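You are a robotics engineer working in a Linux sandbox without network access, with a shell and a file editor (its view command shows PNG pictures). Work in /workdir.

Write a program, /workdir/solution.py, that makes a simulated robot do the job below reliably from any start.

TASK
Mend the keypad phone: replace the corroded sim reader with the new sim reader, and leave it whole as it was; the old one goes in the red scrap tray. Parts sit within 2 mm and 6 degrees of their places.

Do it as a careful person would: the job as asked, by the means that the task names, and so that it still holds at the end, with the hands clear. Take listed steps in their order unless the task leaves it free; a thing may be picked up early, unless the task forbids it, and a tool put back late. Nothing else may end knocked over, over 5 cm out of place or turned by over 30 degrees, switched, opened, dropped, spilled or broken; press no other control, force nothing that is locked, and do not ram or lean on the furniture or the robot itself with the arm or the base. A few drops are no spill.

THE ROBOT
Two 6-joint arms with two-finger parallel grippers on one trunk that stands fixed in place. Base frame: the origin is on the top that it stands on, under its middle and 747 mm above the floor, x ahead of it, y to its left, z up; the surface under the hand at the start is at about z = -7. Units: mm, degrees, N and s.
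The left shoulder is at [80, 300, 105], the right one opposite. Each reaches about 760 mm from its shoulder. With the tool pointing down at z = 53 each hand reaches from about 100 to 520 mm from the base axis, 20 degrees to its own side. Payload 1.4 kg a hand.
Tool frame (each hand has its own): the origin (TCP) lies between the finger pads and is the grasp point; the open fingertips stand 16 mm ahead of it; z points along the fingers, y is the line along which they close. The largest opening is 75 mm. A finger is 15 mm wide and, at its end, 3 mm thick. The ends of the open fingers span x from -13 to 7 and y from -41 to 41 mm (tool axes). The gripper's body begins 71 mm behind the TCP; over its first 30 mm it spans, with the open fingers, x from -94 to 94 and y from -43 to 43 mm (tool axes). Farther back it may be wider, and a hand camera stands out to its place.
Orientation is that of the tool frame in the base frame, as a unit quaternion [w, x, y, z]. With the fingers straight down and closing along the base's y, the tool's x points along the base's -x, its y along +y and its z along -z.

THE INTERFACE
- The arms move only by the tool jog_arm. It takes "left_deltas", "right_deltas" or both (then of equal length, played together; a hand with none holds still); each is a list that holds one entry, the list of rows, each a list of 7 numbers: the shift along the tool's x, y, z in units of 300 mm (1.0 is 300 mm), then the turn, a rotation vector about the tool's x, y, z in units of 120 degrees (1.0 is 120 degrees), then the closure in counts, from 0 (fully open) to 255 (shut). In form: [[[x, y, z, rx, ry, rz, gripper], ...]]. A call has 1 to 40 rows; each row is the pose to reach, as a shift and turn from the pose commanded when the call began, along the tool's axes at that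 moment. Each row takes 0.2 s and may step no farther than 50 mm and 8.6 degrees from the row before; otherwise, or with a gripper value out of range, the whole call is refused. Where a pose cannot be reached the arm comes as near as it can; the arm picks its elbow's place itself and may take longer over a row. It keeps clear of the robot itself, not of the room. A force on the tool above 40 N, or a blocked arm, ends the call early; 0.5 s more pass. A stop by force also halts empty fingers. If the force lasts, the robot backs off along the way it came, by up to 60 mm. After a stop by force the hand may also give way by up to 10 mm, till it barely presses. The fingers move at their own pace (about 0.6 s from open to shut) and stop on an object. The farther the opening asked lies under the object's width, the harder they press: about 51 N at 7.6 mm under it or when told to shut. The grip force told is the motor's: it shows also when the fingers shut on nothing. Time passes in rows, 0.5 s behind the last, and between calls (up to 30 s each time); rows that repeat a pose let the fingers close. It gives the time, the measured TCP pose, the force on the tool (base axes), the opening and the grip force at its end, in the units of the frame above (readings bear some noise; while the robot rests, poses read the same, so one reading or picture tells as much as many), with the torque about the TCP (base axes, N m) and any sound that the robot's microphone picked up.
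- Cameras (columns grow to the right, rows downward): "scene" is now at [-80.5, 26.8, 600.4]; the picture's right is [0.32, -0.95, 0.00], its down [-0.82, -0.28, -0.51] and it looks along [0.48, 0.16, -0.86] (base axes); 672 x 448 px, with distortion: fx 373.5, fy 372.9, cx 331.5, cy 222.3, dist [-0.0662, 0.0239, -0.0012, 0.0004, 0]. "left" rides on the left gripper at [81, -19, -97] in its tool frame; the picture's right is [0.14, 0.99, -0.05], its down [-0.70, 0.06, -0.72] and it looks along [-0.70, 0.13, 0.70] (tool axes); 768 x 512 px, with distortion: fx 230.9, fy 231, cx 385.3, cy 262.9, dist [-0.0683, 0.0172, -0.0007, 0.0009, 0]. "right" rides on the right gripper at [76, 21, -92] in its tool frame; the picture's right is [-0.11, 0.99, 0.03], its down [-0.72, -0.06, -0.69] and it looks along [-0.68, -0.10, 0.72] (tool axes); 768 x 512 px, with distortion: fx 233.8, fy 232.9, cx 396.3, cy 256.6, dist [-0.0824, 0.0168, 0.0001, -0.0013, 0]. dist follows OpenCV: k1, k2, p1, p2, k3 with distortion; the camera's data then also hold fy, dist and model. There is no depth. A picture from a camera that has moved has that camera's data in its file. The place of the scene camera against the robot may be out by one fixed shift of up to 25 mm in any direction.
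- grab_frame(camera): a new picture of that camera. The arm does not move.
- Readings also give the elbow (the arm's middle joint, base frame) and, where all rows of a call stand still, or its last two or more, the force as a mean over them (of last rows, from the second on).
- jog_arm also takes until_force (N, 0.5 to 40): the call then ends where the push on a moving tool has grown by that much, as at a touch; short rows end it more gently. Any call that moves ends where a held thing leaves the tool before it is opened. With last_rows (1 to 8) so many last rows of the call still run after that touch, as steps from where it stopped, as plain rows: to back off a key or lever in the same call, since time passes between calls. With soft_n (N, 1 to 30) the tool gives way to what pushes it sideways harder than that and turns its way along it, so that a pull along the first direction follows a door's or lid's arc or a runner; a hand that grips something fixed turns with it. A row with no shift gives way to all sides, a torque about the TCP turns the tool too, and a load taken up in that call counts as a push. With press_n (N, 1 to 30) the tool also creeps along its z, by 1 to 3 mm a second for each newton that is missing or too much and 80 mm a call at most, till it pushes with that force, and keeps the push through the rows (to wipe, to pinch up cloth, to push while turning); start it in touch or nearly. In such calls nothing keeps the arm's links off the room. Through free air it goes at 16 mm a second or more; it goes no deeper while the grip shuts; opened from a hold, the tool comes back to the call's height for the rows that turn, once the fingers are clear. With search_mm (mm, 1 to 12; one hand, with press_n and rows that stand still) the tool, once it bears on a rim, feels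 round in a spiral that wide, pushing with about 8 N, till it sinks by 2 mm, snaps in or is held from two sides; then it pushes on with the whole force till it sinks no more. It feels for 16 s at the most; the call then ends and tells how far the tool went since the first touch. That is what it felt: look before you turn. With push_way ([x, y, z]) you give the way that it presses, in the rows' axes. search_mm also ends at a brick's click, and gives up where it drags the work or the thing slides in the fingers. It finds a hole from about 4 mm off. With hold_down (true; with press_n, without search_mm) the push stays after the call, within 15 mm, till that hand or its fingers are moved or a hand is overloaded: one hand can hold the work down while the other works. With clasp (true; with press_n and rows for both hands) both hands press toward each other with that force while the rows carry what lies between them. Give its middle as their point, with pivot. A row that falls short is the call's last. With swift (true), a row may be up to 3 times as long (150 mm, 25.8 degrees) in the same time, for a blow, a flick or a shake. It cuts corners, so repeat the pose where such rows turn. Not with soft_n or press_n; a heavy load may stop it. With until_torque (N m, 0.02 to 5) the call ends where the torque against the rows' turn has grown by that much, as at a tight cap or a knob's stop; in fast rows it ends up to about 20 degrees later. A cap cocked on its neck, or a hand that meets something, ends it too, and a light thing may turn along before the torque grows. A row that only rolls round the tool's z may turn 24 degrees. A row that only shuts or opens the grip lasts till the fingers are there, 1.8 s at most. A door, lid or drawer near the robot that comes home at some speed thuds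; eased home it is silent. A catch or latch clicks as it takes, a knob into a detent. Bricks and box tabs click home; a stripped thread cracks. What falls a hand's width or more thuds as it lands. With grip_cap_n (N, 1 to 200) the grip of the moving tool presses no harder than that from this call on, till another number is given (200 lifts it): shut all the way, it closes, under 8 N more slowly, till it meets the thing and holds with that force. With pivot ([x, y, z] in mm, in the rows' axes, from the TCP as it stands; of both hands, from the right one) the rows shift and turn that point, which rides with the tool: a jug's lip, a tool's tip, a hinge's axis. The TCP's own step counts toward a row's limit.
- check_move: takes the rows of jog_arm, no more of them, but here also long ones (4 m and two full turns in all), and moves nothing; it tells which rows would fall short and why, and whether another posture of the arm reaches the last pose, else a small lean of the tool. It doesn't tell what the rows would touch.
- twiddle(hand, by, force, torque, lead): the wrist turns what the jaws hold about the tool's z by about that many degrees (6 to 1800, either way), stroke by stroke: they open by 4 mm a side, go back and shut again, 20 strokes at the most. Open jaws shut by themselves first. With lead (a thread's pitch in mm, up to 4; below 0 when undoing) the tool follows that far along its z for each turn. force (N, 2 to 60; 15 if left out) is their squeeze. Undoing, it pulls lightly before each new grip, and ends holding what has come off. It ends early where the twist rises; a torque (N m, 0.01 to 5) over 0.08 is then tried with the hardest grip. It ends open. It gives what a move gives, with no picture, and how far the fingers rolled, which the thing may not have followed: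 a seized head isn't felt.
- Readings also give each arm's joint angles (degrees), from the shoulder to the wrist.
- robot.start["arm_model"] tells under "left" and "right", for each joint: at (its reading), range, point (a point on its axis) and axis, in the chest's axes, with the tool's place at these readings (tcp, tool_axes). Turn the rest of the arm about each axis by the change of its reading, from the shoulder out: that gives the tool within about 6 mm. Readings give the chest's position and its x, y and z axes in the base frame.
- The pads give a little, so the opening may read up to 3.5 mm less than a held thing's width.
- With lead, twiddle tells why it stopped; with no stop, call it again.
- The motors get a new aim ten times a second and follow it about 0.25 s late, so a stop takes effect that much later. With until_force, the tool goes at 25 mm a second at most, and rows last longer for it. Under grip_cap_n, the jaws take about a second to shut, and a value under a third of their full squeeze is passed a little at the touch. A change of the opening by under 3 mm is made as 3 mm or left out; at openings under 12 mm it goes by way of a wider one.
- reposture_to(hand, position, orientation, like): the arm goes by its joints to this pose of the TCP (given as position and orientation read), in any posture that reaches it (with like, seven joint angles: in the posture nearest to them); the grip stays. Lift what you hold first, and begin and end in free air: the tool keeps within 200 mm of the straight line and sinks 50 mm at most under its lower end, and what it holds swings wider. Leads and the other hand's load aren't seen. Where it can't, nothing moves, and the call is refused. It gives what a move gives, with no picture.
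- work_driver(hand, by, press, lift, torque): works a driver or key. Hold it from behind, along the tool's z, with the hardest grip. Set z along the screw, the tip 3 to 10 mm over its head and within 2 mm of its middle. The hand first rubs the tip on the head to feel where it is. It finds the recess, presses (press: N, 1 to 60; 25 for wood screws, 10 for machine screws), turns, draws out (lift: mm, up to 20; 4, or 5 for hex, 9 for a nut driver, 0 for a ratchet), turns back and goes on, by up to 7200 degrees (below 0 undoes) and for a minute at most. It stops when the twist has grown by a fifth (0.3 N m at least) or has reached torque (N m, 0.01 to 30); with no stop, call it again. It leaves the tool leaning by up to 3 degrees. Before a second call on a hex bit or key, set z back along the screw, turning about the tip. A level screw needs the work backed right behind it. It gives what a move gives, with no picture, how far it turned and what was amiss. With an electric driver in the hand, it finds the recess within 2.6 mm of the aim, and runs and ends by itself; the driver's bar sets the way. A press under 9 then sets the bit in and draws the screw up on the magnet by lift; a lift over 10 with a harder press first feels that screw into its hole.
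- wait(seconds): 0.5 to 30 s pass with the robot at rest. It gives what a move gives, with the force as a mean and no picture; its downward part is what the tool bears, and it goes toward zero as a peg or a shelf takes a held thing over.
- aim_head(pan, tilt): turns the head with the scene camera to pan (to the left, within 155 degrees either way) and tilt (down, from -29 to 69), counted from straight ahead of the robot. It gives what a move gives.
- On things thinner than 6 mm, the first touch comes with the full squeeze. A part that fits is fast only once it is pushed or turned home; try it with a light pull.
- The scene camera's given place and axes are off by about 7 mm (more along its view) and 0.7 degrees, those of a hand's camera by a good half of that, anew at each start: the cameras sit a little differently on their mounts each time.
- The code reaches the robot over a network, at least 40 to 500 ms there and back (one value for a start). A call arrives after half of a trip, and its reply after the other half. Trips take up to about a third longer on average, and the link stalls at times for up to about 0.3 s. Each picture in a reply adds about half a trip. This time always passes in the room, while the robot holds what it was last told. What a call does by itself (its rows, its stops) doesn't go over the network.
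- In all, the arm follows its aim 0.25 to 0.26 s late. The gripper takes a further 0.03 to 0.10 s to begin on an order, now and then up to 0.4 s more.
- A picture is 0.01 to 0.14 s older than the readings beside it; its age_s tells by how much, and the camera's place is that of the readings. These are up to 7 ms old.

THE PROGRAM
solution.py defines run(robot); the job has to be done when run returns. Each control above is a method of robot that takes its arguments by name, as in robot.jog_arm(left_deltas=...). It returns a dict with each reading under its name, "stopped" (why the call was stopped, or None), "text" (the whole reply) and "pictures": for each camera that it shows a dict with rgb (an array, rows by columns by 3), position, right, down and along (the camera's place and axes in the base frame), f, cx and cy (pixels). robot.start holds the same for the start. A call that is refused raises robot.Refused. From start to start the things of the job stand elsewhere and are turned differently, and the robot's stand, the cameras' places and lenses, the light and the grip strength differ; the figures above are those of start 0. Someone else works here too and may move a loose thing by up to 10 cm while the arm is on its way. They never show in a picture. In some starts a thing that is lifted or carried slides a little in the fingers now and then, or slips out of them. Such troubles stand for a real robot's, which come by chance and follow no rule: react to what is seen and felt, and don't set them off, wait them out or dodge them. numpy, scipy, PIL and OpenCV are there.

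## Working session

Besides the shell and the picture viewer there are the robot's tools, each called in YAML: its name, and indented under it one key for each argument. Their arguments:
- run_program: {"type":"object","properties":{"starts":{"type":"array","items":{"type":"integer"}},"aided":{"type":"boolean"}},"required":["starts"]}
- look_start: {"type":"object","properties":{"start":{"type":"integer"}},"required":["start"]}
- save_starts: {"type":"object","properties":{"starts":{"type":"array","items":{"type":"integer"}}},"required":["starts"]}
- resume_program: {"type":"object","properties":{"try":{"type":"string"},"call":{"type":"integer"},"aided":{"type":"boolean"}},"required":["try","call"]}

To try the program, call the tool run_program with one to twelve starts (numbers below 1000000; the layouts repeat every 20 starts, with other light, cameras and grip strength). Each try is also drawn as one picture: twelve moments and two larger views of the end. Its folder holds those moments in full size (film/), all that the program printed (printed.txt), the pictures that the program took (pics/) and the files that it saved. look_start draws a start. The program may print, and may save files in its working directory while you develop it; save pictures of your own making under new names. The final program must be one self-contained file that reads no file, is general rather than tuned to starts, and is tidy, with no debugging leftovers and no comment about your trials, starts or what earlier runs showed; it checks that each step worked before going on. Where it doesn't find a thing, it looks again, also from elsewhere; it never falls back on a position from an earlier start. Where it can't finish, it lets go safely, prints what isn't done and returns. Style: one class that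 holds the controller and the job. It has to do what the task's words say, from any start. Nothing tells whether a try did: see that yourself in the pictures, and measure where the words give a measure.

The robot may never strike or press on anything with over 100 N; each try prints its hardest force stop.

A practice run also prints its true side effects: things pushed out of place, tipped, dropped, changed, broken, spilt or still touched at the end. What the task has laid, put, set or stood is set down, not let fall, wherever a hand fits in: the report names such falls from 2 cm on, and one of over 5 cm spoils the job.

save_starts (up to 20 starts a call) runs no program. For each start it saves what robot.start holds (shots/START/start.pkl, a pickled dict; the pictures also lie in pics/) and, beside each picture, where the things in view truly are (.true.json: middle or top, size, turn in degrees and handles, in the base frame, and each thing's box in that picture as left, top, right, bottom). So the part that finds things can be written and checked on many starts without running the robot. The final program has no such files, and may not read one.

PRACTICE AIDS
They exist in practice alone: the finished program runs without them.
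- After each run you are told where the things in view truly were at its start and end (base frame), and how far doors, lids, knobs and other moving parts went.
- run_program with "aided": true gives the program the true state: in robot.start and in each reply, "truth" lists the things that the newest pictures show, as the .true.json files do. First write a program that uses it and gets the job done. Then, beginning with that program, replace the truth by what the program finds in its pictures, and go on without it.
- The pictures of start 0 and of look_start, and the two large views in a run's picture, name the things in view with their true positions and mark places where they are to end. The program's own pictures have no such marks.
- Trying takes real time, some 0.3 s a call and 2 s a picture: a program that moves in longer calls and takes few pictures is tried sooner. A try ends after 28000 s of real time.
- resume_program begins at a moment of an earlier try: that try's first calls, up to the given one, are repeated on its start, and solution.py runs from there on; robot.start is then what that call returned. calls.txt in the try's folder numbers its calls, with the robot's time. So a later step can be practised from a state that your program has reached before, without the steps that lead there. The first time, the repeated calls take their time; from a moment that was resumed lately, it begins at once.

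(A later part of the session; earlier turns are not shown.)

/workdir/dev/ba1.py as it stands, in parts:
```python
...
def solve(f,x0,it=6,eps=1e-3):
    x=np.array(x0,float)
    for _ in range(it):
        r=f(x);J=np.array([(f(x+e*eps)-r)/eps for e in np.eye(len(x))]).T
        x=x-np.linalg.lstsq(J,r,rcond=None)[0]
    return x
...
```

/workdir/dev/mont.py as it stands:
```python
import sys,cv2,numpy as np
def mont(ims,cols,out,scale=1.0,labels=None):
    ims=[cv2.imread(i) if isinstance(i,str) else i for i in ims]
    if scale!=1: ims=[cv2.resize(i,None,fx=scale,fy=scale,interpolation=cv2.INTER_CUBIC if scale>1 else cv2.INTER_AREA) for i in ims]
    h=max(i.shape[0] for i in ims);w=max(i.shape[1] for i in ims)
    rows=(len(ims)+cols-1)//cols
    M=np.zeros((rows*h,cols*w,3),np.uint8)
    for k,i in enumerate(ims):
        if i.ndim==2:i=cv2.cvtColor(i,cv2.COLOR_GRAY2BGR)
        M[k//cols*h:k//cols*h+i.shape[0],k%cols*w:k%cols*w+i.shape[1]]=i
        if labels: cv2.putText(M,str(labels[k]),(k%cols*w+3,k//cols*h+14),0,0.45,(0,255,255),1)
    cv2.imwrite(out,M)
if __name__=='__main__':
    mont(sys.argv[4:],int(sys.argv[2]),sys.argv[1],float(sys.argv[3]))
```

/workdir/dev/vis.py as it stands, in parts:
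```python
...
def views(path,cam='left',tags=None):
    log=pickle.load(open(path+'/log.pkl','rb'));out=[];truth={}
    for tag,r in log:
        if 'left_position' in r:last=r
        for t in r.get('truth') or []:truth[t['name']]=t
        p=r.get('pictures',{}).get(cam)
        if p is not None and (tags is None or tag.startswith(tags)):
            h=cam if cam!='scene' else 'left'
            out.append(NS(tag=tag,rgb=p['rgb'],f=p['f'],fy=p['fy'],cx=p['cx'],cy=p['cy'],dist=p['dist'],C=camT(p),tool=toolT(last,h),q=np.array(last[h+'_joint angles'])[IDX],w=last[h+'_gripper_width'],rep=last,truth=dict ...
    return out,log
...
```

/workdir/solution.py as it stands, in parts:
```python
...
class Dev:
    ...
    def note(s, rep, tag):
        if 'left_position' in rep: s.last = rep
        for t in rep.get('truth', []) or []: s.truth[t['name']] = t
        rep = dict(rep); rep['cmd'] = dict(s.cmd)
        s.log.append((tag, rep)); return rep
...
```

```bash
cd /workdir
mkdir -p src && cat > src/a_geom.py <<'EOF'
"""Replace the corroded sim reader of a keypad phone.

One arm takes off the cover and the battery, lays the old reader in the scrap tray, and fits the new
reader, the battery and the cover. Outlines of the parts are fitted to the hand camera's pictures to
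steer the fingers and to check each step. Units: mm, degrees, N. Poses are 4 x 4 matrices.
"""
from collections import namedtuple
from itertools import product
from types import SimpleNamespace

import cv2
import numpy as np
from scipy.ndimage import gaussian_filter1d
from scipy.optimize import least_squares
from scipy.spatial.transform import Rotation

inv, norm = np.linalg.inv, np.linalg.norm


# ---------------------------------------------------------------- geometry

def frame(axes, origin):
    matrix = np.eye(4)
    matrix[:3, :3], matrix[:3, 3] = axes, origin
    return matrix


def pose(x=0.0, y=0.0, z=0.0, rx=0.0, ry=0.0, rz=0.0):
    """The pose with this shift and rotation vector."""
    return frame(cv2.Rodrigues(np.radians([rx, ry, rz]))[0], (x, y, z))


def numbers(matrix):
    """The shift and rotation vector of a pose."""
    return np.r_[matrix[:3, 3], Rotation.from_matrix(matrix[:3, :3]).as_rotvec(degrees=True)]


def gap(start, goal):
    """The shift and turn from one pose to another, in the outer frame's axes."""
    return numbers(frame(goal[:3, :3] @ start[:3, :3].T, goal[:3, 3] - start[:3, 3]))


def moved(matrix, step):
    """A pose shifted and turned about its own origin, in the outer frame's axes."""
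    return frame(pose(*step)[:3, :3] @ matrix[:3, :3], matrix[:3, 3] + step[:3])


def apply(matrix, points):
    return np.asarray(points, float) @ matrix[:3, :3].T + matrix[:3, 3]


def heading(matrix):
    return np.degrees(np.arctan2(matrix[1, 0], matrix[0, 0]))


def unit(vectors):
    return vectors / (norm(vectors, axis=-1, keepdims=True) + 1e-12)


def span(reach, step):
    """Steps from -reach to reach, zero among them."""
    count = int(np.ceil(reach / step))
    return np.arange(-count, count + 1) * float(step)


EOF
cat > src/b_shapes.py <<'EOF'
# ---------------------------------------------------------------- shapes

# A thing is a list of upright slabs with rounded corners: middle, half length, half width, corner
# radius, foot, top, and the shade that sets it off from what is round it (None: it only hides
# others). x runs along the phone toward its lens. Sizes are nominal; their scale is measured.
Slab = namedtuple("Slab", "x y half_x half_y radius foot top shade")

SHAPES = {
    "vice": [Slab(0, 0, 84.8, 33.8, 6, 0, 7.8, "dark"), Slab(0, 0, 7.9, 47.4, 2, 0, 2.1, "dark"),
             Slab(0, 0, 66, 16, 1, 8, 25, None), Slab(-74, 0, 11, 6, 1, 10, 23, None),
             Slab(0, 0, 54.8, 23.8, 9, 8, 26.5, None), Slab(0, 0, 52, 21, 8, 26.5, 37, None)],
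    "cover": [Slab(0, 0, 54.8, 23.8, 9.3, 0, 12, "teal")],
}
COVER_SEAT = 26.2

# The hand's frame: origin between the fingertips, x away from its camera, z up along the fingers.
TOOL_TO_HAND = pose(z=16, ry=180)
# Cross sections of a finger: height, least x, greatest x, thickness.
FINGER = [(0, -6.2, 5.2, 2.9), (20, -6.4, 23, 6.3), (45, -7, 55, 20), (76, -7, 75, 40)]
FULL_OPENING = 75.0
JOINTS = [0, 1, 3, 4, 5, 6]
JOINT_SLACK = np.array([0.5, 1.0, 0.9, 0.55, 0.6, 0.6])
JOINT_SCATTER = np.array([0.11, 0.16, 0.16, 0.12, 0.1, 0.13])
JOINT_STIFFNESS = np.array([80.0, 80.0, 80.0, 40.0, 15.0, 15.0])


def slab_distance(slab, points):
    """Signed distance from a slab's outline, seen from above."""
    corner = (np.abs(points[..., :2] - (slab.x, slab.y))
              - (slab.half_x - slab.radius, slab.half_y - slab.radius))
    return norm(np.maximum(corner, 0), axis=-1) + np.minimum(corner.max(-1), 0) - slab.radius


def slab_outline(slab, eye):
    """Points of a slab's silhouette as seen from the eye, and their outward normals."""
    core = np.array([slab.half_x, slab.half_y]) - slab.radius
    spacing = np.clip(np.sqrt(slab.half_x * slab.half_y) / 9, 0.9, 3.0)

    def shares(length):
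        count = int(round(length / spacing))
        return (np.arange(count) + 0.5) / max(count, 1)

    rim = [((2 * t - 1, s), (0, s)) for s in (-1, 1) for t in shares(2 * core[0])]
    rim += [((s, 2 * t - 1), (s, 0)) for s in (-1, 1) for t in shares(2 * core[1])]
    rim += [((sx, sy), (sx * np.cos(a), sy * np.sin(a))) for sx, sy in product((-1, 1), repeat=2)
            for a in shares(slab.radius * np.pi / 2) * np.pi / 2]
    places, normals = np.array(rim, float).transpose(1, 0, 2)
    points = (slab.x, slab.y) + places * core + slab.radius * normals
    facing = ((eye[:2] - points) * normals).sum(1) > 0
    return (np.c_[points, np.where(facing, slab.foot, slab.top)],
            np.c_[normals, np.zeros(len(normals))])


def hidden_by(slab, points, eye, margin):
    """Which points the slab hides from the eye."""
    heights = np.linspace(slab.foot, slab.top, 4)[:, None]
    share = (heights - points[:, 2]) / (eye[2] - points[:, 2])
    crossings = points + (eye - points) * share[..., None]
    return ((share > 1e-3) & (slab_distance(slab, crossings) < margin)).any(0)


def finger_corners(opening, side, sections):
    return np.array([(x, side * (opening / 2 + y), z)
                     for z, back, front, thick in sections for x in (back, front) for y in (0, thick)])


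EOF
cat > src/c_vision.py <<'EOF'
# ---------------------------------------------------------------- pictures

Edges = namedtuple("Edges", "points normals tangents shades")
SHADES = ["light", "dark", "teal", "red", "blue", "gold"]
LUMA = np.array([0.3, 0.59, 0.11], np.float32)


def make_view(picture):
    """A picture with its lens, its camera's pose and one layer for each shade."""
    rgb = np.asarray(picture["rgb"], np.float32)
    red, green, blue = np.log(rgb + 20).transpose(2, 0, 1)
    light = np.log(rgb @ LUMA + 20)
    layers = [light, -light, (green + blue) / 2 - red, red - green, blue - red, red - blue]
    axes = Rotation.from_matrix(np.array([picture[k] for k in ("right", "down", "along")]).T)
    return SimpleNamespace(
        rgb=rgb, linear=(rgb / 255) ** 2.2, size=np.array(rgb.shape[1::-1]),
        layers=np.array([cv2.GaussianBlur(layer, (0, 0), 0.7) for layer in layers]),
        focal=np.array([picture["f"], picture.get("fy", picture["f"])]),
        centre=np.array([picture["cx"], picture["cy"]]),
        dist=np.array(picture.get("dist", np.zeros(5)), float),
        camera=frame(axes.as_matrix(), picture["position"]), blocked=np.zeros(rgb.shape[:2], np.uint8))


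def project(view, points):
    """Pixels of points that are given in the camera's frame."""
    depth = np.maximum(points[..., 2], 1.0)
    x, y = points[..., 0] / depth, points[..., 1] / depth
    k1, k2, p1, p2, k3 = view.dist
    r = np.minimum(x * x + y * y, 5.0)
    gain = 1 + r * (k1 + r * (k2 + r * k3))
    return view.centre + view.focal * np.stack([x * gain + 2 * p1 * x * y + p2 * (r + 2 * x * x),
                                                y * gain + p1 * (r + 2 * y * y) + 2 * p2 * x * y], -1)


def on_level(view, pixels, height):
    """Where the pixels' rays meet a level plane."""
    ideal = cv2.undistortPointsIter(((pixels - view.centre) / view.focal).reshape(-1, 1, 2), np.eye(3),
                                    view.dist, None, None, (cv2.TERM_CRITERIA_COUNT, 20, 0))
    rays = np.c_[ideal[:, 0], np.ones(len(ideal))] @ view.camera[:3, :3].T
    eye = view.camera[:3, 3]
    return eye + rays * (height - eye[2]) / np.minimum(rays[:, 2:], -0.05)


def cells(view, pixels):
    """Row and column of the nearest pixels."""
    index = np.clip(np.rint(pixels), 0, view.size - 1).astype(int)
    return index[..., 1], index[..., 0]


def in_sight(view, pixels):
    return ((pixels > 3) & (pixels < view.size - 4)).all(-1) & (view.blocked[cells(view, pixels)] == 0)


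def sample(image, pixels):
    flat = pixels.reshape(len(pixels), -1, 2).astype(np.float32)
    values = cv2.remap(image, flat, None, cv2.INTER_CUBIC, borderMode=cv2.BORDER_REPLICATE)
    return values.reshape(pixels.shape[:-1] + image.shape[2:])


def subset(edges, chosen):
    return Edges(*(field[chosen] for field in edges))


def edge_pixels(view, edges, place):
    """Where the edges of a thing at this place fall in the picture, and their normals there."""
    to_camera = inv(view.camera) @ place
    pixels = project(view, apply(to_camera, edges.points))
    along = unit(project(view, apply(to_camera, edges.points + 0.2 * edges.tangents)) - pixels)
    outward = project(view, apply(to_camera, edges.points + 0.2 * edges.normals)) - pixels
    normals = along[:, ::-1] * (1, -1)
    return pixels, normals * np.sign((normals * outward).sum(1, keepdims=True))


def measure_edges(view, edges, place, reach):
    """Search across each expected edge: the pixels found, their normals and their weights."""
    pixels, normals = edge_pixels(view, edges, place)
    steps = span(reach + 3, 0.25)
    strips = (pixels[:, None, None] + normals[:, None, None] * steps[:, None, None]
              + (normals[:, ::-1] * (1, -1))[:, None, None] * np.array([[-0.7], [0], [0.7]]))
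    shade = np.zeros(strips.shape[:2])
    for index in np.unique(edges.shades):
        chosen = edges.shades == index
        shade[chosen] = sample(view.layers[index], strips[chosen]).mean(2)
    fall = -4 * gaussian_filter1d(shade, 1.5, axis=1, order=1) * (np.abs(steps) <= reach)
    rough = steps[(fall * (1 - 0.4 * np.abs(steps) / reach)).argmax(1)]
    change = gaussian_filter1d(sample(view.linear, strips).mean(2), 2, axis=1, order=1)
    slope = np.select([edges.shades[:, None] == 0, edges.shades[:, None] == 1],
                      [-change @ LUMA, change @ LUMA], norm(change, axis=2))
    peak = np.where(np.abs(steps - rough[:, None]) <= 1.5, slope, -1).argmax(1)
    before, top, after = (slope[np.arange(len(peak)), np.clip(peak + k, 0, len(steps) - 1)] for k in (-1, 0, 1))
    offset = steps[peak] + 0.25 * np.clip(0.5 * (before - after) / (before - 2 * top + after - 1e-12), -1, 1)
    valid = (top >= before) & (top >= after) & in_sight(view, pixels)
    return pixels + normals * offset[:, None], normals, valid * np.clip((fall.max(1) - 0.012) / 0.03, 0, 1)


def fit_edges(view, edges, place, freedom, reaches=(4, 2.5, 1.5), prior=None):
    """Refine a thing's place from its edges. Freedom is the spread of the prior place in the thing's
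    own axes. Gives the place and the share of the edges that were found on it."""
    if len(edges.points) < 8:
        return place, 0.0
    prior = place if prior is None else prior
    firmness = 1 / np.maximum(freedom, 1e-3) ** 2
    to_camera = inv(view.camera)
    nudges = [pose(*step) for step in np.eye(6) * 0.01]
    for reach in reaches:
        found, normals, weights = measure_edges(view, edges, place, reach)

        def misses(trial):
            return ((project(view, apply(to_camera @ trial, edges.points)) - found) * normals).sum(1)

        for width in (0.8, 0.5, 0.3, 0.25):
            miss = misses(place)
            slopes = np.array([misses(place @ nudge) - miss for nudge in nudges]) / 0.01
            trust = 4 * weights / (1 + (miss / (width * reach)) ** 2) ** 2
            step = np.linalg.solve((slopes * trust) @ slopes.T + np.diag(firmness),
                                   -(slopes * trust) @ miss - firmness * numbers(inv(prior) @ place))
            place = place @ pose(*step)
    return place, float(np.mean((weights > 0.2) & (np.abs(misses(place)) < 0.8)))


def search_edges(view, edges, place, shifts, turns=(0,), width=1.5):
    """The best of the shifted and turned places for a thing's edges, and its score."""
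    best = (place, -1.0)
    if len(edges.points) < 8:
        return best
    for turn in turns:
        turned = place @ pose(rz=turn)
        normals = edge_pixels(view, edges, turned)[1] * width
        offsets = shifts @ (inv(view.camera) @ place)[:3, :3].T
        pixels = project(view, apply(inv(view.camera) @ turned, edges.points) + offsets[:, None])
        contrast = (view.layers[(edges.shades, *cells(view, pixels - normals))]
                    - view.layers[(edges.shades, *cells(view, pixels + normals))])
        scores = (np.tanh(contrast / 0.2) * in_sight(view, pixels)).mean(1)
        if scores.max() > best[1]:
            best = (place @ pose(*shifts[scores.argmax()], rz=turn), float(scores.max()))
    return best


def level_shifts(reach, step):
    return np.array([(x, y, 0) for x, y in product(span(reach, step), repeat=2)])


def finger_edges(view, hand, opening):
    """The silhouette of the two fingertips."""
    rows = []
    for side in (-1, 1):
        corners = finger_corners(opening, side, FINGER[:2])
        pixels = project(view, apply(inv(view.camera) @ hand, corners))
        hull = corners[cv2.convexHull(pixels.astype(np.float32), returnPoints=False).ravel()]
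        for a, b in zip(hull, np.roll(hull, -1, axis=0)):
            if min(a[2], b[2]) == 0:
                for t in np.linspace(0.15, 0.85, 10) if norm(a - b) > 5 else np.linspace(0.35, 0.65, 5):
                    point = a + t * (b - a)
                    rows.append((point, unit(point - corners.mean(0)), unit(b - a), SHADES.index("dark")))
    return Edges(*map(np.array, zip(*rows)))


def finger_mask(view, hand, opening, margin):
    mask = np.zeros_like(view.blocked)
    for side, index in product((-1, 1), range(len(FINGER) - 1)):
        corners = apply(inv(view.camera) @ hand, finger_corners(opening, side, FINGER[index:index + 2]))
        cv2.fillConvexPoly(mask, cv2.convexHull(np.rint(project(view, corners)).astype(np.int32)), 1)
    return cv2.dilate(mask, cv2.getStructuringElement(cv2.MORPH_ELLIPSE, (2 * margin + 1,) * 2))


EOF
cat > src/d_arm.py <<'EOF'
# ---------------------------------------------------------------- the job

class PhoneRepair:
    """The arm's controller, what is known of the bench, and the steps of the repair."""

    def __init__(self, robot):
        self.robot = robot
        self.reply = robot.start
        self.side = "left"
        self.bench = np.eye(4)
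        self.offsets = np.zeros(6)
        self.scale = 1.0
        self.places = {}
        self.held = None
        self.in_hand = np.eye(4)
        self.closure = 0.0
        self.slack = JOINT_SLACK.copy()
        self.droop = np.zeros(6)
        self.command = self.read_hand(self.side)
        self.mount = inv(self.command) @ make_view(robot.start["pictures"][self.side]).camera
        self.joints = self.read_joints()
        self.aim = self.joints.copy()
        self.in_step = False

    # ------------------------------------------------------------ kinematics

    def read_hand(self, side):
        w, x, y, z = self.reply[side + "_orientation"]
        return frame(Rotation.from_quat([x, y, z, w]).as_matrix(), self.reply[side + "_position"]) @ TOOL_TO_HAND

    def read_joints(self):
        """The joint readings, sharpened by the finer reading of the tool's position."""
        joints = np.array(self.reply[self.side + "_joint angles"])[JOINTS]
        hand, jacobian = self.forward(joints)
        miss = self.read_hand(self.side)[:3, 3] - hand[:3, 3]
        return joints + jacobian[:3].T @ np.linalg.solve(jacobian[:3] @ jacobian[:3].T + 3 * np.eye(3), miss)

    def forward(self, joints):
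        """The hand's pose at these joint angles, and its change for one degree of each joint."""
        model = self.robot.start["arm_model"][self.side]
        chain = frame(np.array(self.robot.start["chest axes"]).T, self.robot.start["chest position"])
        axes, points = [], []
        for index, angle in zip(JOINTS, joints):
            axis, point = unit(np.array(model["axis"][index])), np.array(model["point"][index])
            axes.append(chain[:3, :3] @ axis)
            points.append(apply(chain, point))
            turn = cv2.Rodrigues(axis * np.radians(angle - model["at"][index]))[0]
            chain = chain @ frame(turn, point - turn @ point)
        left, _, right = np.linalg.svd(np.array(model["tool_axes"]).T)
        hand = chain @ frame(left @ right, model["tcp"]) @ TOOL_TO_HAND
        return hand, np.c_[np.radians(np.cross(axes, hand[:3, 3] - points)), axes].T

    def inverse(self, goal, joints):
        """Joint angles, clear of their ends, for a pose; and by how much they miss it."""
        ends = np.array(self.robot.start["arm_model"][self.side]["range"])[JOINTS] + (3.5, -3.5)
        ends[2, 0] += 15
        weights = np.array([1, 1, 1, 3, 3, 3])
        for _ in range(40):
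            hand, jacobian = self.forward(joints)
            miss, jacobian = gap(hand, goal) * weights, jacobian * weights[:, None]
            step = np.linalg.solve(jacobian.T @ jacobian + 0.01 * np.eye(6), jacobian.T @ miss)
            last, joints = joints, np.clip(joints + step / max(1, np.abs(step).max() / 15), *ends.T)
            if np.abs(joints - last).max() < 0.002:
                break
        return joints, norm(miss)

    def hand_at(self, joints):
        return self.bench @ self.forward(joints + self.offsets)[0]

    def joints_for(self, goal):
        """Joint readings that put the hand at a pose on the bench; None if it is out of reach."""
        joints = self.joints
        for _ in range(4):
            nominal = self.forward(joints)[0] @ inv(self.hand_at(joints)) @ goal
            joints, miss = self.inverse(nominal, joints)
            if miss > 40:
                break
        return joints if miss < 0.1 else None

    @property
    def hand(self):
        return self.hand_at(self.joints)

    @property
    def opening(self):
        return self.reply[self.side + "_gripper_width"]

    # ------------------------------------------------------------ motion

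    def jog(self, side, start, path, closure, **options):
        """Send a path of hand poses, cut into rows. Gives whether it was followed to its end."""
        rows, last = [], start
        for goal in path:
            step = gap(last, goal)
            count = int(max(norm(step[:3]) / 35, norm(step[3:]) / 7)) + 1
            rows += [moved(last, step * (k + 1) / count) for k in range(count)]
            last = goal
        for first in range(0, len(rows), 40):
            batch = rows[first:first + 40]
            deltas = [[*(numbers(TOOL_TO_HAND @ inv(start) @ row @ inv(TOOL_TO_HAND))
                         / np.repeat([300, 120], 3)).tolist(), float(closure)] for row in batch]
            self.reply = self.robot.jog_arm(**{side + "_deltas": [deltas]}, **options)
            if self.reply["stopped"] or "out of reach" in self.reply["text"]:
                return False
            start = batch[-1]
        return True

    def drive(self, aims, **options):
        """Command the working arm through these joint angles."""
        path = [self.forward(aim)[0] for aim in aims]
        done = self.jog(self.side, self.command, path, self.closure, **options)
        self.joints = self.read_joints()
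        self.aim = aims[-1] if done else self.joints + self.droop
        self.command = self.forward(self.aim)[0]
        self.in_step = self.in_step and done
        return done

    def feel_slack(self):
        """Rock the joints in free air to learn how far they trail the command, and where that lies."""
        swing = np.array([1, 1, -1, -1, 1, 1]) * (JOINT_SLACK + 1)
        middle, lags = self.aim, []
        for sign in (1, -1, 1, -1):
            self.drive([middle + sign * swing * share for share in (0.4, 0.8, 1)])
            lags.append(self.aim - self.joints)
        self.slack = np.abs(lags[0] - lags[1] + lags[2] - lags[3]) / 4
        self.aim = self.aim - np.mean(lags, axis=0)
        self.command = self.forward(self.aim)[0]
        self.droop = np.zeros(6)
        self.in_step = True

    def step_joints(self, change, rows=1):
        """Turn joints by small angles: each one that is to move is led by its slack, the rest are eased."""
        before, way = self.joints, np.sign(change)
        lead = before + self.droop + way * self.slack
        done = self.drive([lead + change * (k + 1) / rows for k in range(rows)])
        short = before + change - self.joints
        self.droop += done * (way != 0) * np.clip(0.45 * short, -0.2, 0.2)
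        return done

    def settle(self, goal, tolerance, tries=8):
        """Creep to a nearby pose, each time with those joints whose scatter costs least."""
        tolerance = np.array(tolerance, float)
        for _ in range(tries):
            miss = gap(self.hand, goal)
            if np.all(np.abs(miss) < tolerance):
                return True
            jacobian = self.forward(self.joints)[1] / tolerance[:, None]
            options = []
            for used in list(product((0, 1), repeat=6))[1:]:
                change = np.linalg.lstsq(jacobian * used, miss / tolerance, rcond=1e-6)[0] * used
                cost = (np.sum((jacobian @ change - miss / tolerance) ** 2)
                        + np.sum((jacobian * used * JOINT_SCATTER) ** 2))
                options.append((cost, change))
            if not self.step_joints(min(options, key=lambda o: o[0])[1], 1 + int(norm(miss[:3]) / 5)):
                return False
        return bool(np.all(np.abs(gap(self.hand, goal)) < tolerance))

    def glide(self, *goals, pace=25):
        """Move in straight lines through poses on the bench."""
        aims, last, joints = [], self.hand, self.joints
        for goal in goals:
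            step = gap(last, goal)
            count = int(max(norm(step[:3]) / pace, norm(step[3:]) / 6)) + 1
            shares = list(np.arange(1, count + 1) / count)
            if goal is goals[-1]:
                shares.insert(-1, 1 - 0.25 / count)
            for share in shares:
                ahead = self.joints_for(moved(last, step * share))
                if ahead is None:
                    raise RuntimeError("a pose is out of the arm's reach")
                aims.append(ahead + self.droop + self.slack * np.clip((ahead - joints) / 0.05, -1, 1))
                joints = ahead
            last = goal
        return self.drive(aims)

    def set_opening(self, opening, force=200):
        """Open or shut the fingers while the joints are eased."""
        self.closure = np.clip(255 * (1 - opening / FULL_OPENING), 0, 255)
        self.drive([self.joints + self.droop] * 3, grip_cap_n=force)

EOF
cat > src/e_see.py <<'EOF'
    # ------------------------------------------------------------ seeing

    def slabs(self, name):
        return [Slab(*(np.array(slab[:7]) * self.scale), slab.shade) for slab in SHAPES[name]]

    def edges(self, view, name, place, margin=1.5):
        """The edges of a thing at this place that neither it nor another known thing hides."""
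        eye, slabs, parts = apply(inv(place), view.camera[:3, 3]), self.slabs(name), []
        for slab in slabs:
            if slab.shade:
                points, normals = slab_outline(slab, eye)
                clear = np.ones(len(points), bool)
                for other in slabs:
                    if other is not slab and other.top > other.foot:
                        clear &= ~hidden_by(other, points, eye, 1.0)
                parts.append(subset(Edges(points, normals, np.cross(normals, (0, 0, 1)),
                                          np.full(len(points), SHADES.index(slab.shade))), clear))
        edges = Edges(*map(np.concatenate, zip(*parts)))
        clear = in_sight(view, edge_pixels(view, edges, place)[0])
        for other, where in self.places.items():
            if other != name and other != "vice":
                points, eye = apply(inv(where) @ place, edges.points), apply(inv(where), view.camera[:3, 3])
                clear &= ~hidden_by(self.slabs(other)[0], points, eye, margin)
        return subset(edges, clear)

    def snap(self):
        """A picture of the hand's camera, placed by the joint readings."""
        view = make_view(self.robot.grab_frame(camera=self.side)["pictures"][self.side])
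        view.camera, view.joints = self.hand @ self.mount, self.joints
        view.blocked = finger_mask(view, self.hand, self.opening, 3)
        if self.held:
            self.places[self.held] = self.hand @ self.in_hand
        return view

    def calibrate_mount(self, view):
        """Find the fingertips in a picture; that tells how the camera sits on the hand."""
        view.blocked[:] = 0
        hand = self.hand
        sight = unit(self.mount[:3, 3])
        axes = np.array([(0, 1, 0), np.cross(sight, (0, 1, 0)), sight])
        shifts = np.array(list(product(span(10, 0.8), span(10, 0.8), span(15, 3)))) @ axes
        seen = search_edges(view, finger_edges(view, hand, self.opening), hand, shifts)[0]
        seen, share = fit_edges(view, finger_edges(view, seen, self.opening), seen,
                                np.array([9, 9, 9, 0.25, 0.1, 0.25]))
        if share > 0.8:
            self.mount = inv(seen) @ view.camera
            view.camera = hand @ self.mount
        view.blocked = finger_mask(view, hand, self.opening, 3)
        return share

EOF
cat > dev/trial.py <<'EOF'


import pickle, time
np.set_printoptions(precision=2, suppress=True, linewidth=200)


class Tap:
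    def __init__(s, robot):
        s.r = robot; s.start = robot.start; s.Refused = robot.Refused; s.log = [('start', robot.start)]; s.truth = {}; s.tag = ''; s.job = None; s.see(robot.start)
    def see(s, rep):
        for t in rep.get('truth') or []: s.truth[t['name']] = t
    def __getattr__(s, name):
        def call(**kw):
            rep = getattr(s.r, name)(**kw); s.see(rep); r = dict(rep); r['call'] = name
            if s.job is not None:
                r['state'] = pickle.dumps({k: v for k, v in vars(s.job).items() if k not in ('robot', 'reply', 'shapes', 'scene')})
            s.log.append((s.tag, r))
            x = [l for l in rep['text'].split('\n') if not l.startswith(('left_', 'right_', 'left joints', 'right joints', 'chest', 'head', 'time', 'taken'))]
            if x or rep['stopped']: print('  !', len(s.log) - 1, rep['stopped'], x)
            return rep
        return call
    def save(s):
        pickle.dump(s.log, open('log.pkl', 'wb'))
EOF
cat > dev/e5.py <<'EOF'
SHAPES['closed'] = SHAPES['vice'][:4] + [Slab(0, 0, 54.8, 23.8, 9.3, COVER_SEAT, COVER_SEAT + 12, 'teal'), Slab(0, 0, 53, 22, 9, 8, 26, None)]
FINE = (.35, .35, .4, .4, .4, .4); MID = (1, 1, 1, .6, .6, .6)
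class X(PhoneRepair):
    def rel(s): return numbers(inv(s.places['vice']) @ s.hand)
    def say(s, *a): print(len(s.robot.log) - 1, *a, 'hand', s.rel(), 'F', s.reply['left_ft_force'], 'w', s.opening, s.reply['left_grasp_force'])
    def look(s, name='closed', tag=''):
        s.robot.tag = tag; v = s.snap(); P = s.places['vice']; before = s.hand
        p, sh = fit_edges(v, s.edges(v, name, P), P, np.array([3, 3, 3, .5, .5, .5]), (6, 4, 2.5, 1.5))
        if sh > .5: s.bench = P @ inv(p) @ s.bench; v.camera = s.hand @ s.mount
        s.say('look', tag, 'share %.2f' % sh, 'corr', gap(before, s.hand)); return v
    def begin(s):
        c = s.robot.truth['teal back cover']; P = pose(*c['centre'][:2], c['centre'][2] - 32, rz=c['yaw'] + 90); s.places['vice'] = P
        s.glide(P @ pose(-25, 0, 95, ry=-12)); s.feel_slack(); print('slack', s.slack)
        obs = []
        for k, g in enumerate([pose(-10, 0, 110, ry=-14), pose(-40, 50, 75, rz=-25), pose(-40, -35, 70, rz=25), pose(-30, 0, 65, rx=-15), pose(-10, 0, 52)]):
            if s.joints_for(P @ g) is None: print('skip', k); continue
            s.glide(P @ g); s.robot.tag = 'cal'; v = s.snap()
            if k == 0: print('mount', s.calibrate_mount(v), numbers(s.mount))
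            p = P
            p, sc = search_edges(v, s.edges(v, 'closed', p), p, level_shifts(30 if k == 0 else 8, 2), span(6, 2), 3)
            for r in ((10, 7, 4), (3, 2, 1.5)): p, sh = fit_edges(v, s.edges(v, 'closed', p), p, np.array([20, 20, 20, 5, 5, 5]), r)
            print('cal', sc, sh, numbers(inv(P) @ p)); obs.append((s.joints, inv(v.camera) @ p))
            s.bench = P @ inv(p) @ s.bench
        def f(x):
            r = []
            for q, m in obs:
                m = frame(m[:3, :3], m[:3, 3] * (1 + x[12] / 100))
                r.append(gap(pose(*x[:6]) @ s.forward(q + x[6:12])[0], P @ inv(m) @ inv(s.mount)) / [.4, .4, .4, .2, .2, .2])
            return np.r_[np.ravel(r), x / np.r_[20, 20, 20, .5, .5, 3, [1.5] * 6, 4]]
        o = least_squares(f, np.zeros(13)); x = o.x; print('kin', x, np.std(o.fun[:-13]))
        s.bench = pose(*x[:6]); s.offsets = x[6:12]; s.scale = 1 + x[12] / 100
        return P
    def load(s, F, K=JOINT_STIFFNESS):
        J = s.forward(s.joints)[1]
        return np.degrees(np.degrees(J[:3]).T @ np.array(F) / 1000 / K)
EOF
cat > dev/e5r.py <<'EOF'
def run(robot):
    t = Tap(robot); s = X(t); t.job = s
    try:
        P = s.begin(); top = (COVER_SEAT + 12) * s.scale
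        s.set_opening(20); s.look()
        for z in (6, 3, 3):
            s.settle(P @ pose(z=top + z), FINE); s.look(tag='hover')
        d0 = s.droop.copy(); q0 = s.joints; dq = np.linalg.solve(s.forward(q0)[1], [0, 0, -1, 0, 0, 0])
        for z in (1.5, 3, 4.5, 6, 8, 10):
            s.drive([q0 + d0 + np.sign(dq) * s.slack + dq * z]); s.say('down', z, s.aim - s.joints)
        s.look(tag='touch'); q0 = s.joints
        for F in (0, 5, 10, 15, 20, 25, 15, 5, 0):
            t.tag = 'press'; s.drive([q0 + d0 + s.load([0, 0, -F])] * 4); s.say('press', F, s.aim - s.joints - d0, s.reply['left_mean force'], s.reply['left_wrist_torque'])
            if F in (25, 0): s.look(tag='press')
        s.glide(P @ pose(z=top + 8)); s.set_opening(60); s.look()
        s.settle(P @ pose(z=top - 8), FINE); s.look(tag='pre'); s.settle(P @ pose(z=top - 8), FINE)
        s.set_opening(0, 15); s.say('grip'); s.set_opening(0, 15); s.say('grip'); s.look(tag='grip')
        s.set_opening(0, 30); s.say('grip'); q0 = s.joints; z0 = s.hand[2, 3]
        for F in (5, 10, 15, 20, 25, 30):
            t.tag = 'pull'; s.drive([q0 + s.droop + s.load([0, 0, F])] * 2); s.say('pull', F)
            if s.hand[2, 3] > z0 + 6: break
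        s.glide(P @ pose(z=top + 25)); t.tag = 'held'; s.snap()
        K = P @ pose(-40, -90) if abs(P[1, 3]) > 90 else P @ pose(-10, 95)
        K = pose(200, -10, P[2, 3]) if P[1, 3] < 150 and P[1, 3] > 90 else (pose(340, 110, P[2, 3]) if P[1, 3] < 0 else pose(250, 125, P[2, 3]))
        s.glide(K @ pose(z=top + 25)); s.glide(K @ pose(z=10)); s.settle(K @ pose(z=3.5), MID, 3); s.say('down'); s.snap(); s.set_opening(60); s.glide(K @ pose(z=60)); t.tag = 'parked'; s.snap()
        for g in [pose(0, 0, 60), pose(-10, 0, 45), pose(30, 0, 45), pose(-10, 10, 48, rz=-50), pose(-20, -10, 48, rz=40), pose(-40, 0, 45)]:
            if s.joints_for(P @ g) is not None: s.glide(P @ g); s.look('vice', 'open')
        print([v for k, v in t.truth.items() if 'batt' in k or 'corr' in k or 'cover' in k])
    finally:
        t.save()
EOF
cat src/*.py dev/trial.py dev/e5.py dev/e5r.py > solution.py; python3 -c "import solution"
```

```text
(no output)
```

run_program:
  starts: [0]
  aided: true

```text
start 0: the program ran to its end; ended at 112 s after 114 calls; force stops 0; side effects: the hand isn't clear of kp battery; picture: runs/007_start0/film.png
truly, at the start (base frame, mm): new sim reader middle [251.0, 226.0, 10.0], turned -65.0 degrees; teal back cover middle [303.0, 101.0, 26.0], turned -83.0 degrees; scrap top [335.0, -83.0, -3.0], turned -83.0 degrees; spares rest middle [231.0, 267.0, 0.0], turned -65.0 degrees; red scrap tray middle [335.0, -83.0, 5.0], turned -83.0 degrees; leaflet middle [589.0, 5.0, 136.0], turned -82.0 degrees
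truly, at the end (base frame, mm): new sim reader middle [251.0, 226.0, 10.0], turned -65.0 degrees; white battery middle [290.0, 99.0, 27.0], turned -83.0 degrees; teal back cover middle [201.0, -10.0, -1.0], turned -90.0 degrees; scrap top [335.0, -83.0, -3.0], turned -83.0 degrees; spares rest middle [231.0, 267.0, 0.0], turned -65.0 degrees; red scrap tray middle [335.0, -83.0, 5.0], turned -83.0 degrees; leaflet middle [589.0, 5.0, 136.0], turned -82.0 degrees
4  0.06] F [-2.6, 2.2, 0.4] w 19.9 0.0
66 look  share 0.90 corr [-0.06 -0.15 -0.07  0.17 -0.03  0.05] hand [ 0.79 -0.7  45.49 -0.17 -0.21  0.11] F [0.1, 0.2, 0.9] w 59.9 0.0
75 look pre share 0.84 corr [-0.6  -0.26 -0.17  0.02 -0.11 -0.01] hand [-0.41  0.05 29.22 -0.64 -0.84  0.26] F [-1.5, 1.5, -0.7] w 59.9 0.0
84 grip hand [-0.39 -0.04 29.22 -0.66 -0.85  0.14] F [-0.9, 1.7, 0.1] w 47.3 11.9
85 grip hand [-0.38  0.06 29.22 -0.65 -0.84  0.15] F [-0.6, 0.8, 0.6] w 47.3 11.9
86 look grip share 0.88 corr [ 0.03 -0.03 -0.    0.09 -0.07 -0.08] hand [-0.36  0.03 29.22 -0.57 -0.93  0.07] F [-0.6, 0.8, 0.6] w 47.3 11.9
87 grip hand [-0.47 -0.14 29.13 -0.58 -0.91  0.05] F [-2.0, 1.1, -0.1] w 47.3 28.8
88 pull 5 hand [-0.34 -0.06 29.51 -0.69 -0.87  0.14] F [-1.0, 0.9, -3.1] w 47.3 29.1
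89 pull 10 hand [-0.43 -0.58 29.84 -0.75 -0.95  0.05] F [1.2, -1.2, -4.5] w 47.3 28.9
90 pull 15 hand [-0.3  -0.61 30.17 -0.78 -1.    0.05] F [0.1, -0.3, -8.3] w 47.3 28.7
91 pull 20 hand [ 0.17 -0.67 30.37 -0.81 -1.07  0.09] F [-1.1, 1.2, -12.8] w 47.3 29.3
92 pull 25 hand [-0.06 -0.77 30.8  -0.88 -1.02  0.21] F [-0.8, 0.6, -16.6] w 47.3 29.3
  ! 93 None ['heard: pop']
93 pull 30 hand [ 13.17 -21.36  80.74  -8.27  -6.32  -0.24] F [-0.9, 0.3, -1.5] w 47.3 29.3
98 down hand [-115.48  -97.27    3.52   -0.22   -0.23   -6.81] F [0.9, -2.5, 0.9] w 47.3 28.7
104 look open share 0.87 corr [ 0.61 -0.71 -0.08  0.36 -0.2  -0.24] hand [ 1.65 -1.1  60.82  0.26 -0.79  0.08] F [-5.6, 3.2, -1.1] w 60.2 0.0
106 look open share 0.93 corr [ 0.88  0.54  0.19  0.02 -0.21  0.42] hand [-10.26   1.52  44.4    0.26   0.39   0.51] F [5.7, -3.2, 1.0] w 60.2 0.1
108 look open share 0.94 corr [-1.53 -1.19 -0.2  -0.01  0.26 -0.4 ] hand [28.95 -1.27 46.44 -0.34 -0.05 -0.16] F [-7.3, 2.9, -1.5] w 60.2 0.0
110 look open share 0.98 corr [ 0.65  2.17  0.46 -0.66  0.18  0.17] hand [ -9.56  10.23  47.12  -0.79   0.09 -49.33] F [6.2, -2.6, 1.4] w 60.2 0.0
112 look open share 1.00 corr [-0.   -0.98 -0.37  0.71  0.    0.53] hand [-19.12 -12.57  47.4    0.49  -0.42  39.84] F [4.3, -4.3, -0.1] w 60.2 0.0
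114 look open share 0.97 corr [ 0.01  1.08  0.37  0.14 -0.31 -0.42] hand [-39.93  -0.79  45.36  -0.19  -0.28   0.11] F [3.3, -1.3, 1.4] w 60.2 0.1
[{'name': 'teal back cover', 'centre': [201.0, -10.0, -1.0], 'size': [48.0, 109.0, 12.0], 'yaw': -90.0, 'tilt': 0, 'foot_top_z': [-7.0, 5.0]}, {'name': 'white battery', 'centre': [290.0, 99.0, 27.0], 'size': [32.0, 51.0, 5.0], 'yaw': -83.0, 'tilt': 0, 'foot_top_z': [25.0, 30.0]}]
```

```bash
cd /workdir; cat runs/007_start0/printed.txt | sed 's/  */ /g' | cut -c1-230
```

```text
slack [0.52 0.94 1.03 0.66 0.89 0.65]
mount 1.0 [-79.75 -20. 109.01 96.03 108.12 48.48]
cal 0.9088079333305359 0.8181818181818182 [ 5.43 2. -3.27 1.09 -0.58 -1.74]
cal 0.9530634880065918 0.9381443298969072 [-4.06 -2.77 -1.38 -0.63 0.16 -0.03]
cal 0.9628767967224121 0.9897435897435898 [ 1.23 -0.78 1.67 0.03 -0.18 -0.9 ]
cal 0.9528400301933289 0.8620689655172413 [ 0.69 0.95 -1.05 0.09 0.03 1.11]
cal 0.9438527226448059 0.91324200913242 [-2.05 -0.64 1.08 0.17 -0.06 -0.88]
kin [ 2.09 2.81 -4.51 0.89 -0.5 0.75 -0.23 -0. -0.56 0.4 -1.78 1.19 -0.6 ] 1.5172211652395013
17 look share 0.89 corr [ 0.05 -0.15 -0.85 -0.29 0.19 -0.01] hand [-6.47 0.58 51.4 -0.33 -0.34 1.05] F [0.5, -1.5, -0.1] w 19.9 0.0
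26 look hover share 0.88 corr [-0.12 -0.27 -0.1 -0.17 0.19 0.07] hand [ 0.4 0.14 43.93 -0.78 -0.33 -0.1 ] F [0.1, 0.0, 0.9] w 19.9 0.1
35 look hover share 0.87 corr [ 0.68 0.53 -0.34 -0.05 -0.13 -0.03] hand [ 0.62 0.92 41.32 -0.3 -0.24 0.25] F [-2.2, 1.5, -1.4] w 19.9 0.1
44 look hover share 0.87 corr [-0.12 -0.32 0.48 0.07 -0.12 0.08] hand [-0.04 0.09 41.56 -0.43 -0.14 0.36] F [-2.1, 1.9, -0.7] w 19.9 0.1
45 down 1.5 [ 0.48 1.23 1.06 -0.76 0.57 -0.44] hand [-0.11 -0.05 40.54 -0.35 -0.32 0.12] F [0.1, 0.6, 2.6] w 19.9 0.1
46 down 3 [ 0.46 1.18 1.18 -0.98 0.42 -0.33] hand [-0.19 0.56 39.24 -0.13 -0.3 -0.01] F [0.0, 1.0, 2.5] w 19.9 0.1
47 down 4.5 [ 0.46 1.27 1.38 -1.25 0.42 -0.33] hand [-0.17 0.54 39.12 -0.15 -0.32 -0.01] F [1.3, 0.9, 4.8] w 19.9 0.1
48 down 6 [ 0.46 1.36 1.62 -1.58 0.42 -0.33] hand [-0.17 0.54 39.12 -0.15 -0.32 -0.01] F [0.7, -0.3, 5.3] w 19.9 0.0
49 down 8 [ 0.46 1.45 1.93 -2. 0.42 -0.33] hand [-0.17 0.55 39.03 -0.14 -0.31 -0.01] F [1.4, 0.6, 8.1] w 19.9 0.1
50 down 10 [ 0.45 1.55 2.25 -2.42 0.42 -0.33] hand [-0.18 0.46 38.94 -0.15 -0.31 -0.02] F [2.6, 0.6, 9.9] w 19.9 0.0
51 look touch share 0.86 corr [-0.03 0.56 0.35 -0.09 0.21 0.09] hand [-0.14 1.01 39.29 -0.21 -0.09 0.07] F [2.6, 0.6, 9.9] w 19.9 0.0
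52 press 0 [ 0.09 0.06 0.04 -0.1 0.11 -0. ] [-1.67, 1.72, 1.71] [-0.06, -0.02, 0.03] hand [-0.12 1.18 39.87 -0.3 -0.02 0.16] F [-2.0, 1.9, 0.3] w 19.9 0.0
53 look press share 0.87 corr [ 0.04 -0.16 -0.45 0.09 0.01 -0.09] hand [-0.1 1.02 39.42 -0.21 -0.03 0.07] F [-2.0, 1.9, 0.3] w 19.9 0.0
54 press 5 [ 0.11 1.07 0.77 -0.33 0.56 0.01] [-1.64, 1.64, 2.81] [-0.03, -0.04, -0.02] hand [-0.08 1.24 39.14 -0.16 0. 0.09] F [-2.4, 0.9, 2.5] w 19.9 0.0
55 press 10 [ 0.08 2.02 1.53 -0.57 0.94 0.02] [-1.36, 2.28, 7.55] [-0.12, 0.0, 0.0] hand [-0.07 1.29 38.63 -0.05 0.01 0.06] F [-1.1, 1.8, 7.7] w 19.9 0.0
56 press 15 [ 0.04 3.04 2.23 -0.74 1.31 0.04] [0.27, 0.78, 11.63] [-0.02, 0.05, -0.01] hand [-0.04 1.33 38.23 0.01 -0.04 0.02] F [0.5, 0.7, 12.4] w 19.9 0.1
57 press 20 [ 0.04 4.04 2.94 -0.96 1.75 0.05] [0.77, 0.94, 16.08] [-0.11, 0.04, 0.0] hand [-0.14 1.45 37.8 0.05 0.01 0.03] F [1.1, 0.6, 16.1] w 19.9 0.0
58 press 25 [-0.01 4.98 3.73 -1.26 2.17 0.07] [0.44, 1.11, 20.03] [-0.12, -0.03, 0.0] hand [-0.39 1.4 37.41 0.15 0.08 -0.02] F [-0.2, 0.5, 20.3] w 19.9 0.0
59 look press share 0.86 corr [ 0.34 -0.34 1.78 -0.37 -0.11 0.09] hand [-0.09 1.03 39.19 -0.23 0.02 0.07] F [-0.2, 0.5, 20.3] w 19.9 0.0
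60 press 15 [ 0.04 3.01 2.27 -0.86 1.29 0.05] [0.21, 0.86, 14.24] [-0.11, -0.05, 0.01] hand [ 0.06 1.08 40.07 -0.32 -0.03 0.11] F [0.4, 1.1, 13.1] w 19.9 0.1
61 press 5 [ 0.12 1.01 0.81 -0.33 0.55 0.02] [-0.55, 1.11, 5.92] [-0.03, -0.07, 0.01] hand [ 0.39 0.75 40.79 -0.54 -0.06 0.18] F [-0.6, 1.0, 4.7] w 19.9 0.1
62 press 0 [ 0.11 -0.01 0.12 -0.18 0.09 -0. ] [-2.23, 2.02, 0.98] [-0.05, -0.05, 0.01] hand [ 0.29 0.77 41.14 -0.53 -0.05 0.18] F [-2.6, 2.2, 0.4] w 19.9 0.0
63 look press share 0.87 corr [-0.46 0.19 -1.72 0.3 0.05 -0.12] hand [-0.15 1.02 39.42 -0.23 -0.04 0.06] F [-2.6, 2.2, 0.4] w 19.9 0.0
66 look share 0.90 corr [-0.06 -0.15 -0.07 0.17 -0.03 0.05] hand [ 0.79 -0.7 45.49 -0.17 -0.21 0.11] F [0.1, 0.2, 0.9] w 59.9 0.0
75 look pre share 0.84 corr [-0.6 -0.26 -0.17 0.02 -0.11 -0.01] hand [-0.41 0.05 29.22 -0.64 -0.84 0.26] F [-1.5, 1.5, -0.7] w 59.9 0.0
84 grip hand [-0.39 -0.04 29.22 -0.66 -0.85 0.14] F [-0.9, 1.7, 0.1] w 47.3 11.9
85 grip hand [-0.38 0.06 29.22 -0.65 -0.84 0.15] F [-0.6, 0.8, 0.6] w 47.3 11.9
86 look grip share 0.88 corr [ 0.03 -0.03 -0. 0.09 -0.07 -0.08] hand [-0.36 0.03 29.22 -0.57 -0.93 0.07] F [-0.6, 0.8, 0.6] w 47.3 11.9
87 grip hand [-0.47 -0.14 29.13 -0.58 -0.91 0.05] F [-2.0, 1.1, -0.1] w 47.3 28.8
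88 pull 5 hand [-0.34 -0.06 29.51 -0.69 -0.87 0.14] F [-1.0, 0.9, -3.1] w 47.3 29.1
89 pull 10 hand [-0.43 -0.58 29.84 -0.75 -0.95 0.05] F [1.2, -1.2, -4.5] w 47.3 28.9
90 pull 15 hand [-0.3 -0.61 30.17 -0.78 -1. 0.05] F [0.1, -0.3, -8.3] w 47.3 28.7
91 pull 20 hand [ 0.17 -0.67 30.37 -0.81 -1.07 0.09] F [-1.1, 1.2, -12.8] w 47.3 29.3
92 pull 25 hand [-0.06 -0.77 30.8 -0.88 -1.02 0.21] F [-0.8, 0.6, -16.6] w 47.3 29.3
 ! 93 None ['heard: pop']
93 pull 30 hand [ 13.17 -21.36 80.74 -8.27 -6.32 -0.24] F [-0.9, 0.3, -1.5] w 47.3 29.3
98 down hand [-115.48 -97.27 3.52 -0.22 -0.23 -6.81] F [0.9, -2.5, 0.9] w 47.3 28.7
104 look open share 0.87 corr [ 0.61 -0.71 -0.08 0.36 -0.2 -0.24] hand [ 1.65 -1.1 60.82 0.26 -0.79 0.08] F [-5.6, 3.2, -1.1] w 60.2 0.0
106 look open share 0.93 corr [ 0.88 0.54 0.19 0.02 -0.21 0.42] hand [-10.26 1.52 44.4 0.26 0.39 0.51] F [5.7, -3.2, 1.0] w 60.2 0.1
108 look open share 0.94 corr [-1.53 -1.19 -0.2 -0.01 0.26 -0.4 ] hand [28.95 -1.27 46.44 -0.34 -0.05 -0.16] F [-7.3, 2.9, -1.5] w 60.2 0.0
110 look open share 0.98 corr [ 0.65 2.17 0.46 -0.66 0.18 0.17] hand [ -9.56 10.23 47.12 -0.79 0.09 -49.33] F [6.2, -2.6, 1.4] w 60.2 0.0
112 look open share 1.00 corr [-0. -0.98 -0.37 0.71 0. 0.53] hand [-19.12 -12.57 47.4 0.49 -0.42 39.84] F [4.3, -4.3, -0.1] w 60.2 0.0
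114 look open share 0.97 corr [ 0.01 1.08 0.37 0.14 -0.31 -0.42] hand [-39.93 -0.79 45.36 -0.19 -0.28 0.11] F [3.3, -1.3, 1.4] w 60.2 0.1
[{'name': 'teal back cover', 'centre': [201.0, -10.0, -1.0], 'size': [48.0, 109.0, 12.0], 'yaw': -90.0, 'tilt': 0, 'foot_top_z': [-7.0, 5.0]}, {'name': 'white battery', 'centre': [290.0, 99.0, 27.0], 'size': [32.0, 51.0, 5.0], 'ya
```

```bash
cd /workdir
cat > dev/off.py <<'EOF'
"""offline access to logged runs"""
import sys,glob,pickle,os
os.environ.setdefault('OMP_NUM_THREADS','1')
sys.path.insert(0,'/workdir/dev')
for _f in sorted(glob.glob('/workdir/src/*.py')): pass
exec(''.join(open(f).read() for f in sorted(glob.glob('/workdir/src/*.py'))))
from mont import mont
np.set_printoptions(precision=2,suppress=True,linewidth=200)
class Fake:
    def __init__(s,start):s.start=start
    def grab_frame(s,camera):return s.pic
def shots(run,tags=None):
    log=pickle.load(open(f'/workdir/runs/{run}/log.pkl','rb'));out=[];truth={}
    for i,(tag,r) in enumerate(log):
        if 'left_position' in r:last=r
        for t in r.get('truth') or []:truth[t['name']]=t
        if r.get('call')=='grab_frame' and 'left' in r['pictures'] and (tags is None or (i in tags if isinstance(tags,(list,range)) else tag.startswith(tags))):
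            j=PhoneRepair.__new__(PhoneRepair);j.robot=Fake(log[0][1]);j.robot.pic=r;vars(j).update(pickle.loads(r['state']));j.reply=last;j.tag=tag;j.i=i;j.truth=dict(truth);j.run_name=run
            out.append(j)
    return out
def ortho(v,P,z,x0,x1,y0,y1,res,gain=1,step=10):
    xs=np.arange(x0,x1,1/res);ys=np.arange(y1,y0,-1/res);G=np.stack([*np.meshgrid(xs,ys),np.full((len(ys),len(xs)),z)],-1)
    im=np.ascontiguousarray(np.clip(255*(np.maximum(sample(v.rgb,project(v,apply(inv(v.camera)@P,G))),0)/255)**(1/gain),0,255).astype(np.uint8)[...,::-1])
    if step:
      for x in np.arange(np.ceil(x0/step)*step,x1,step):
        cv2.putText(im,'%d'%x,(int((x-x0)*res)-8,10),0,.35,(0,255,255))
        for y in np.arange(np.ceil(y0/step)*step,y1,step):
            cv2.circle(im,(int(round((x-x0)*res)),int(round((y1-y)*res))),1,(255,0,255),-1);cv2.putText(im,'%d'%y,(0,int((y1-y)*res)+3),0,.35,(0,255,255))
    return im
def draw(v,pts=(),crop=None,k=2,gain=1):
    im=np.ascontiguousarray((255*(v.rgb/255)**(1/gain)).astype(np.uint8)[...,::-1])
    x0,y0,x1,y1=[int(c) for c in crop] if crop is not None else (0,0,*v.size)
    im=cv2.warpAffine(im,np.array([[k,0,k*(.5-x0)-.5],[0,k,k*(.5-y0)-.5]]),(int((x1-x0)*k),int((y1-y0)*k)),flags=cv2.INTER_CUBIC)
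    for U,c in zip(pts,[(0,255,255),(255,0,255),(0,0,255),(255,255,0),(0,255,0)]*3):
        for u in U:
            if abs(u).max()<3000:cv2.circle(im,tuple(int(round(x)) for x in((u-(x0,y0)+.5)*k-.5)*8),8,c,-1,cv2.LINE_AA,3)
    return im
def around(v,p,a,b=None):
    c=project(v,apply(inv(v.camera),p));b=b or a;return(c[0]-a,c[1]-b,c[0]+a,c[1]+b)
def S(k):return np.diag([k,k,k,1.])
EOF
cd dev; python3 -c "
from off import *
ims=[]
for j in shots('007_start0',('open','parked','held')):
    v=j.snap();ims.append(draw(v,[],around(v,j.hand[:3,3]-[10,0,15],110,130),2.2,1.5))
mont([ims[i] for i in (0,1,2,3,4,5,6,7)],4,'../v/a.png')
"
```

```text
(no output)
```

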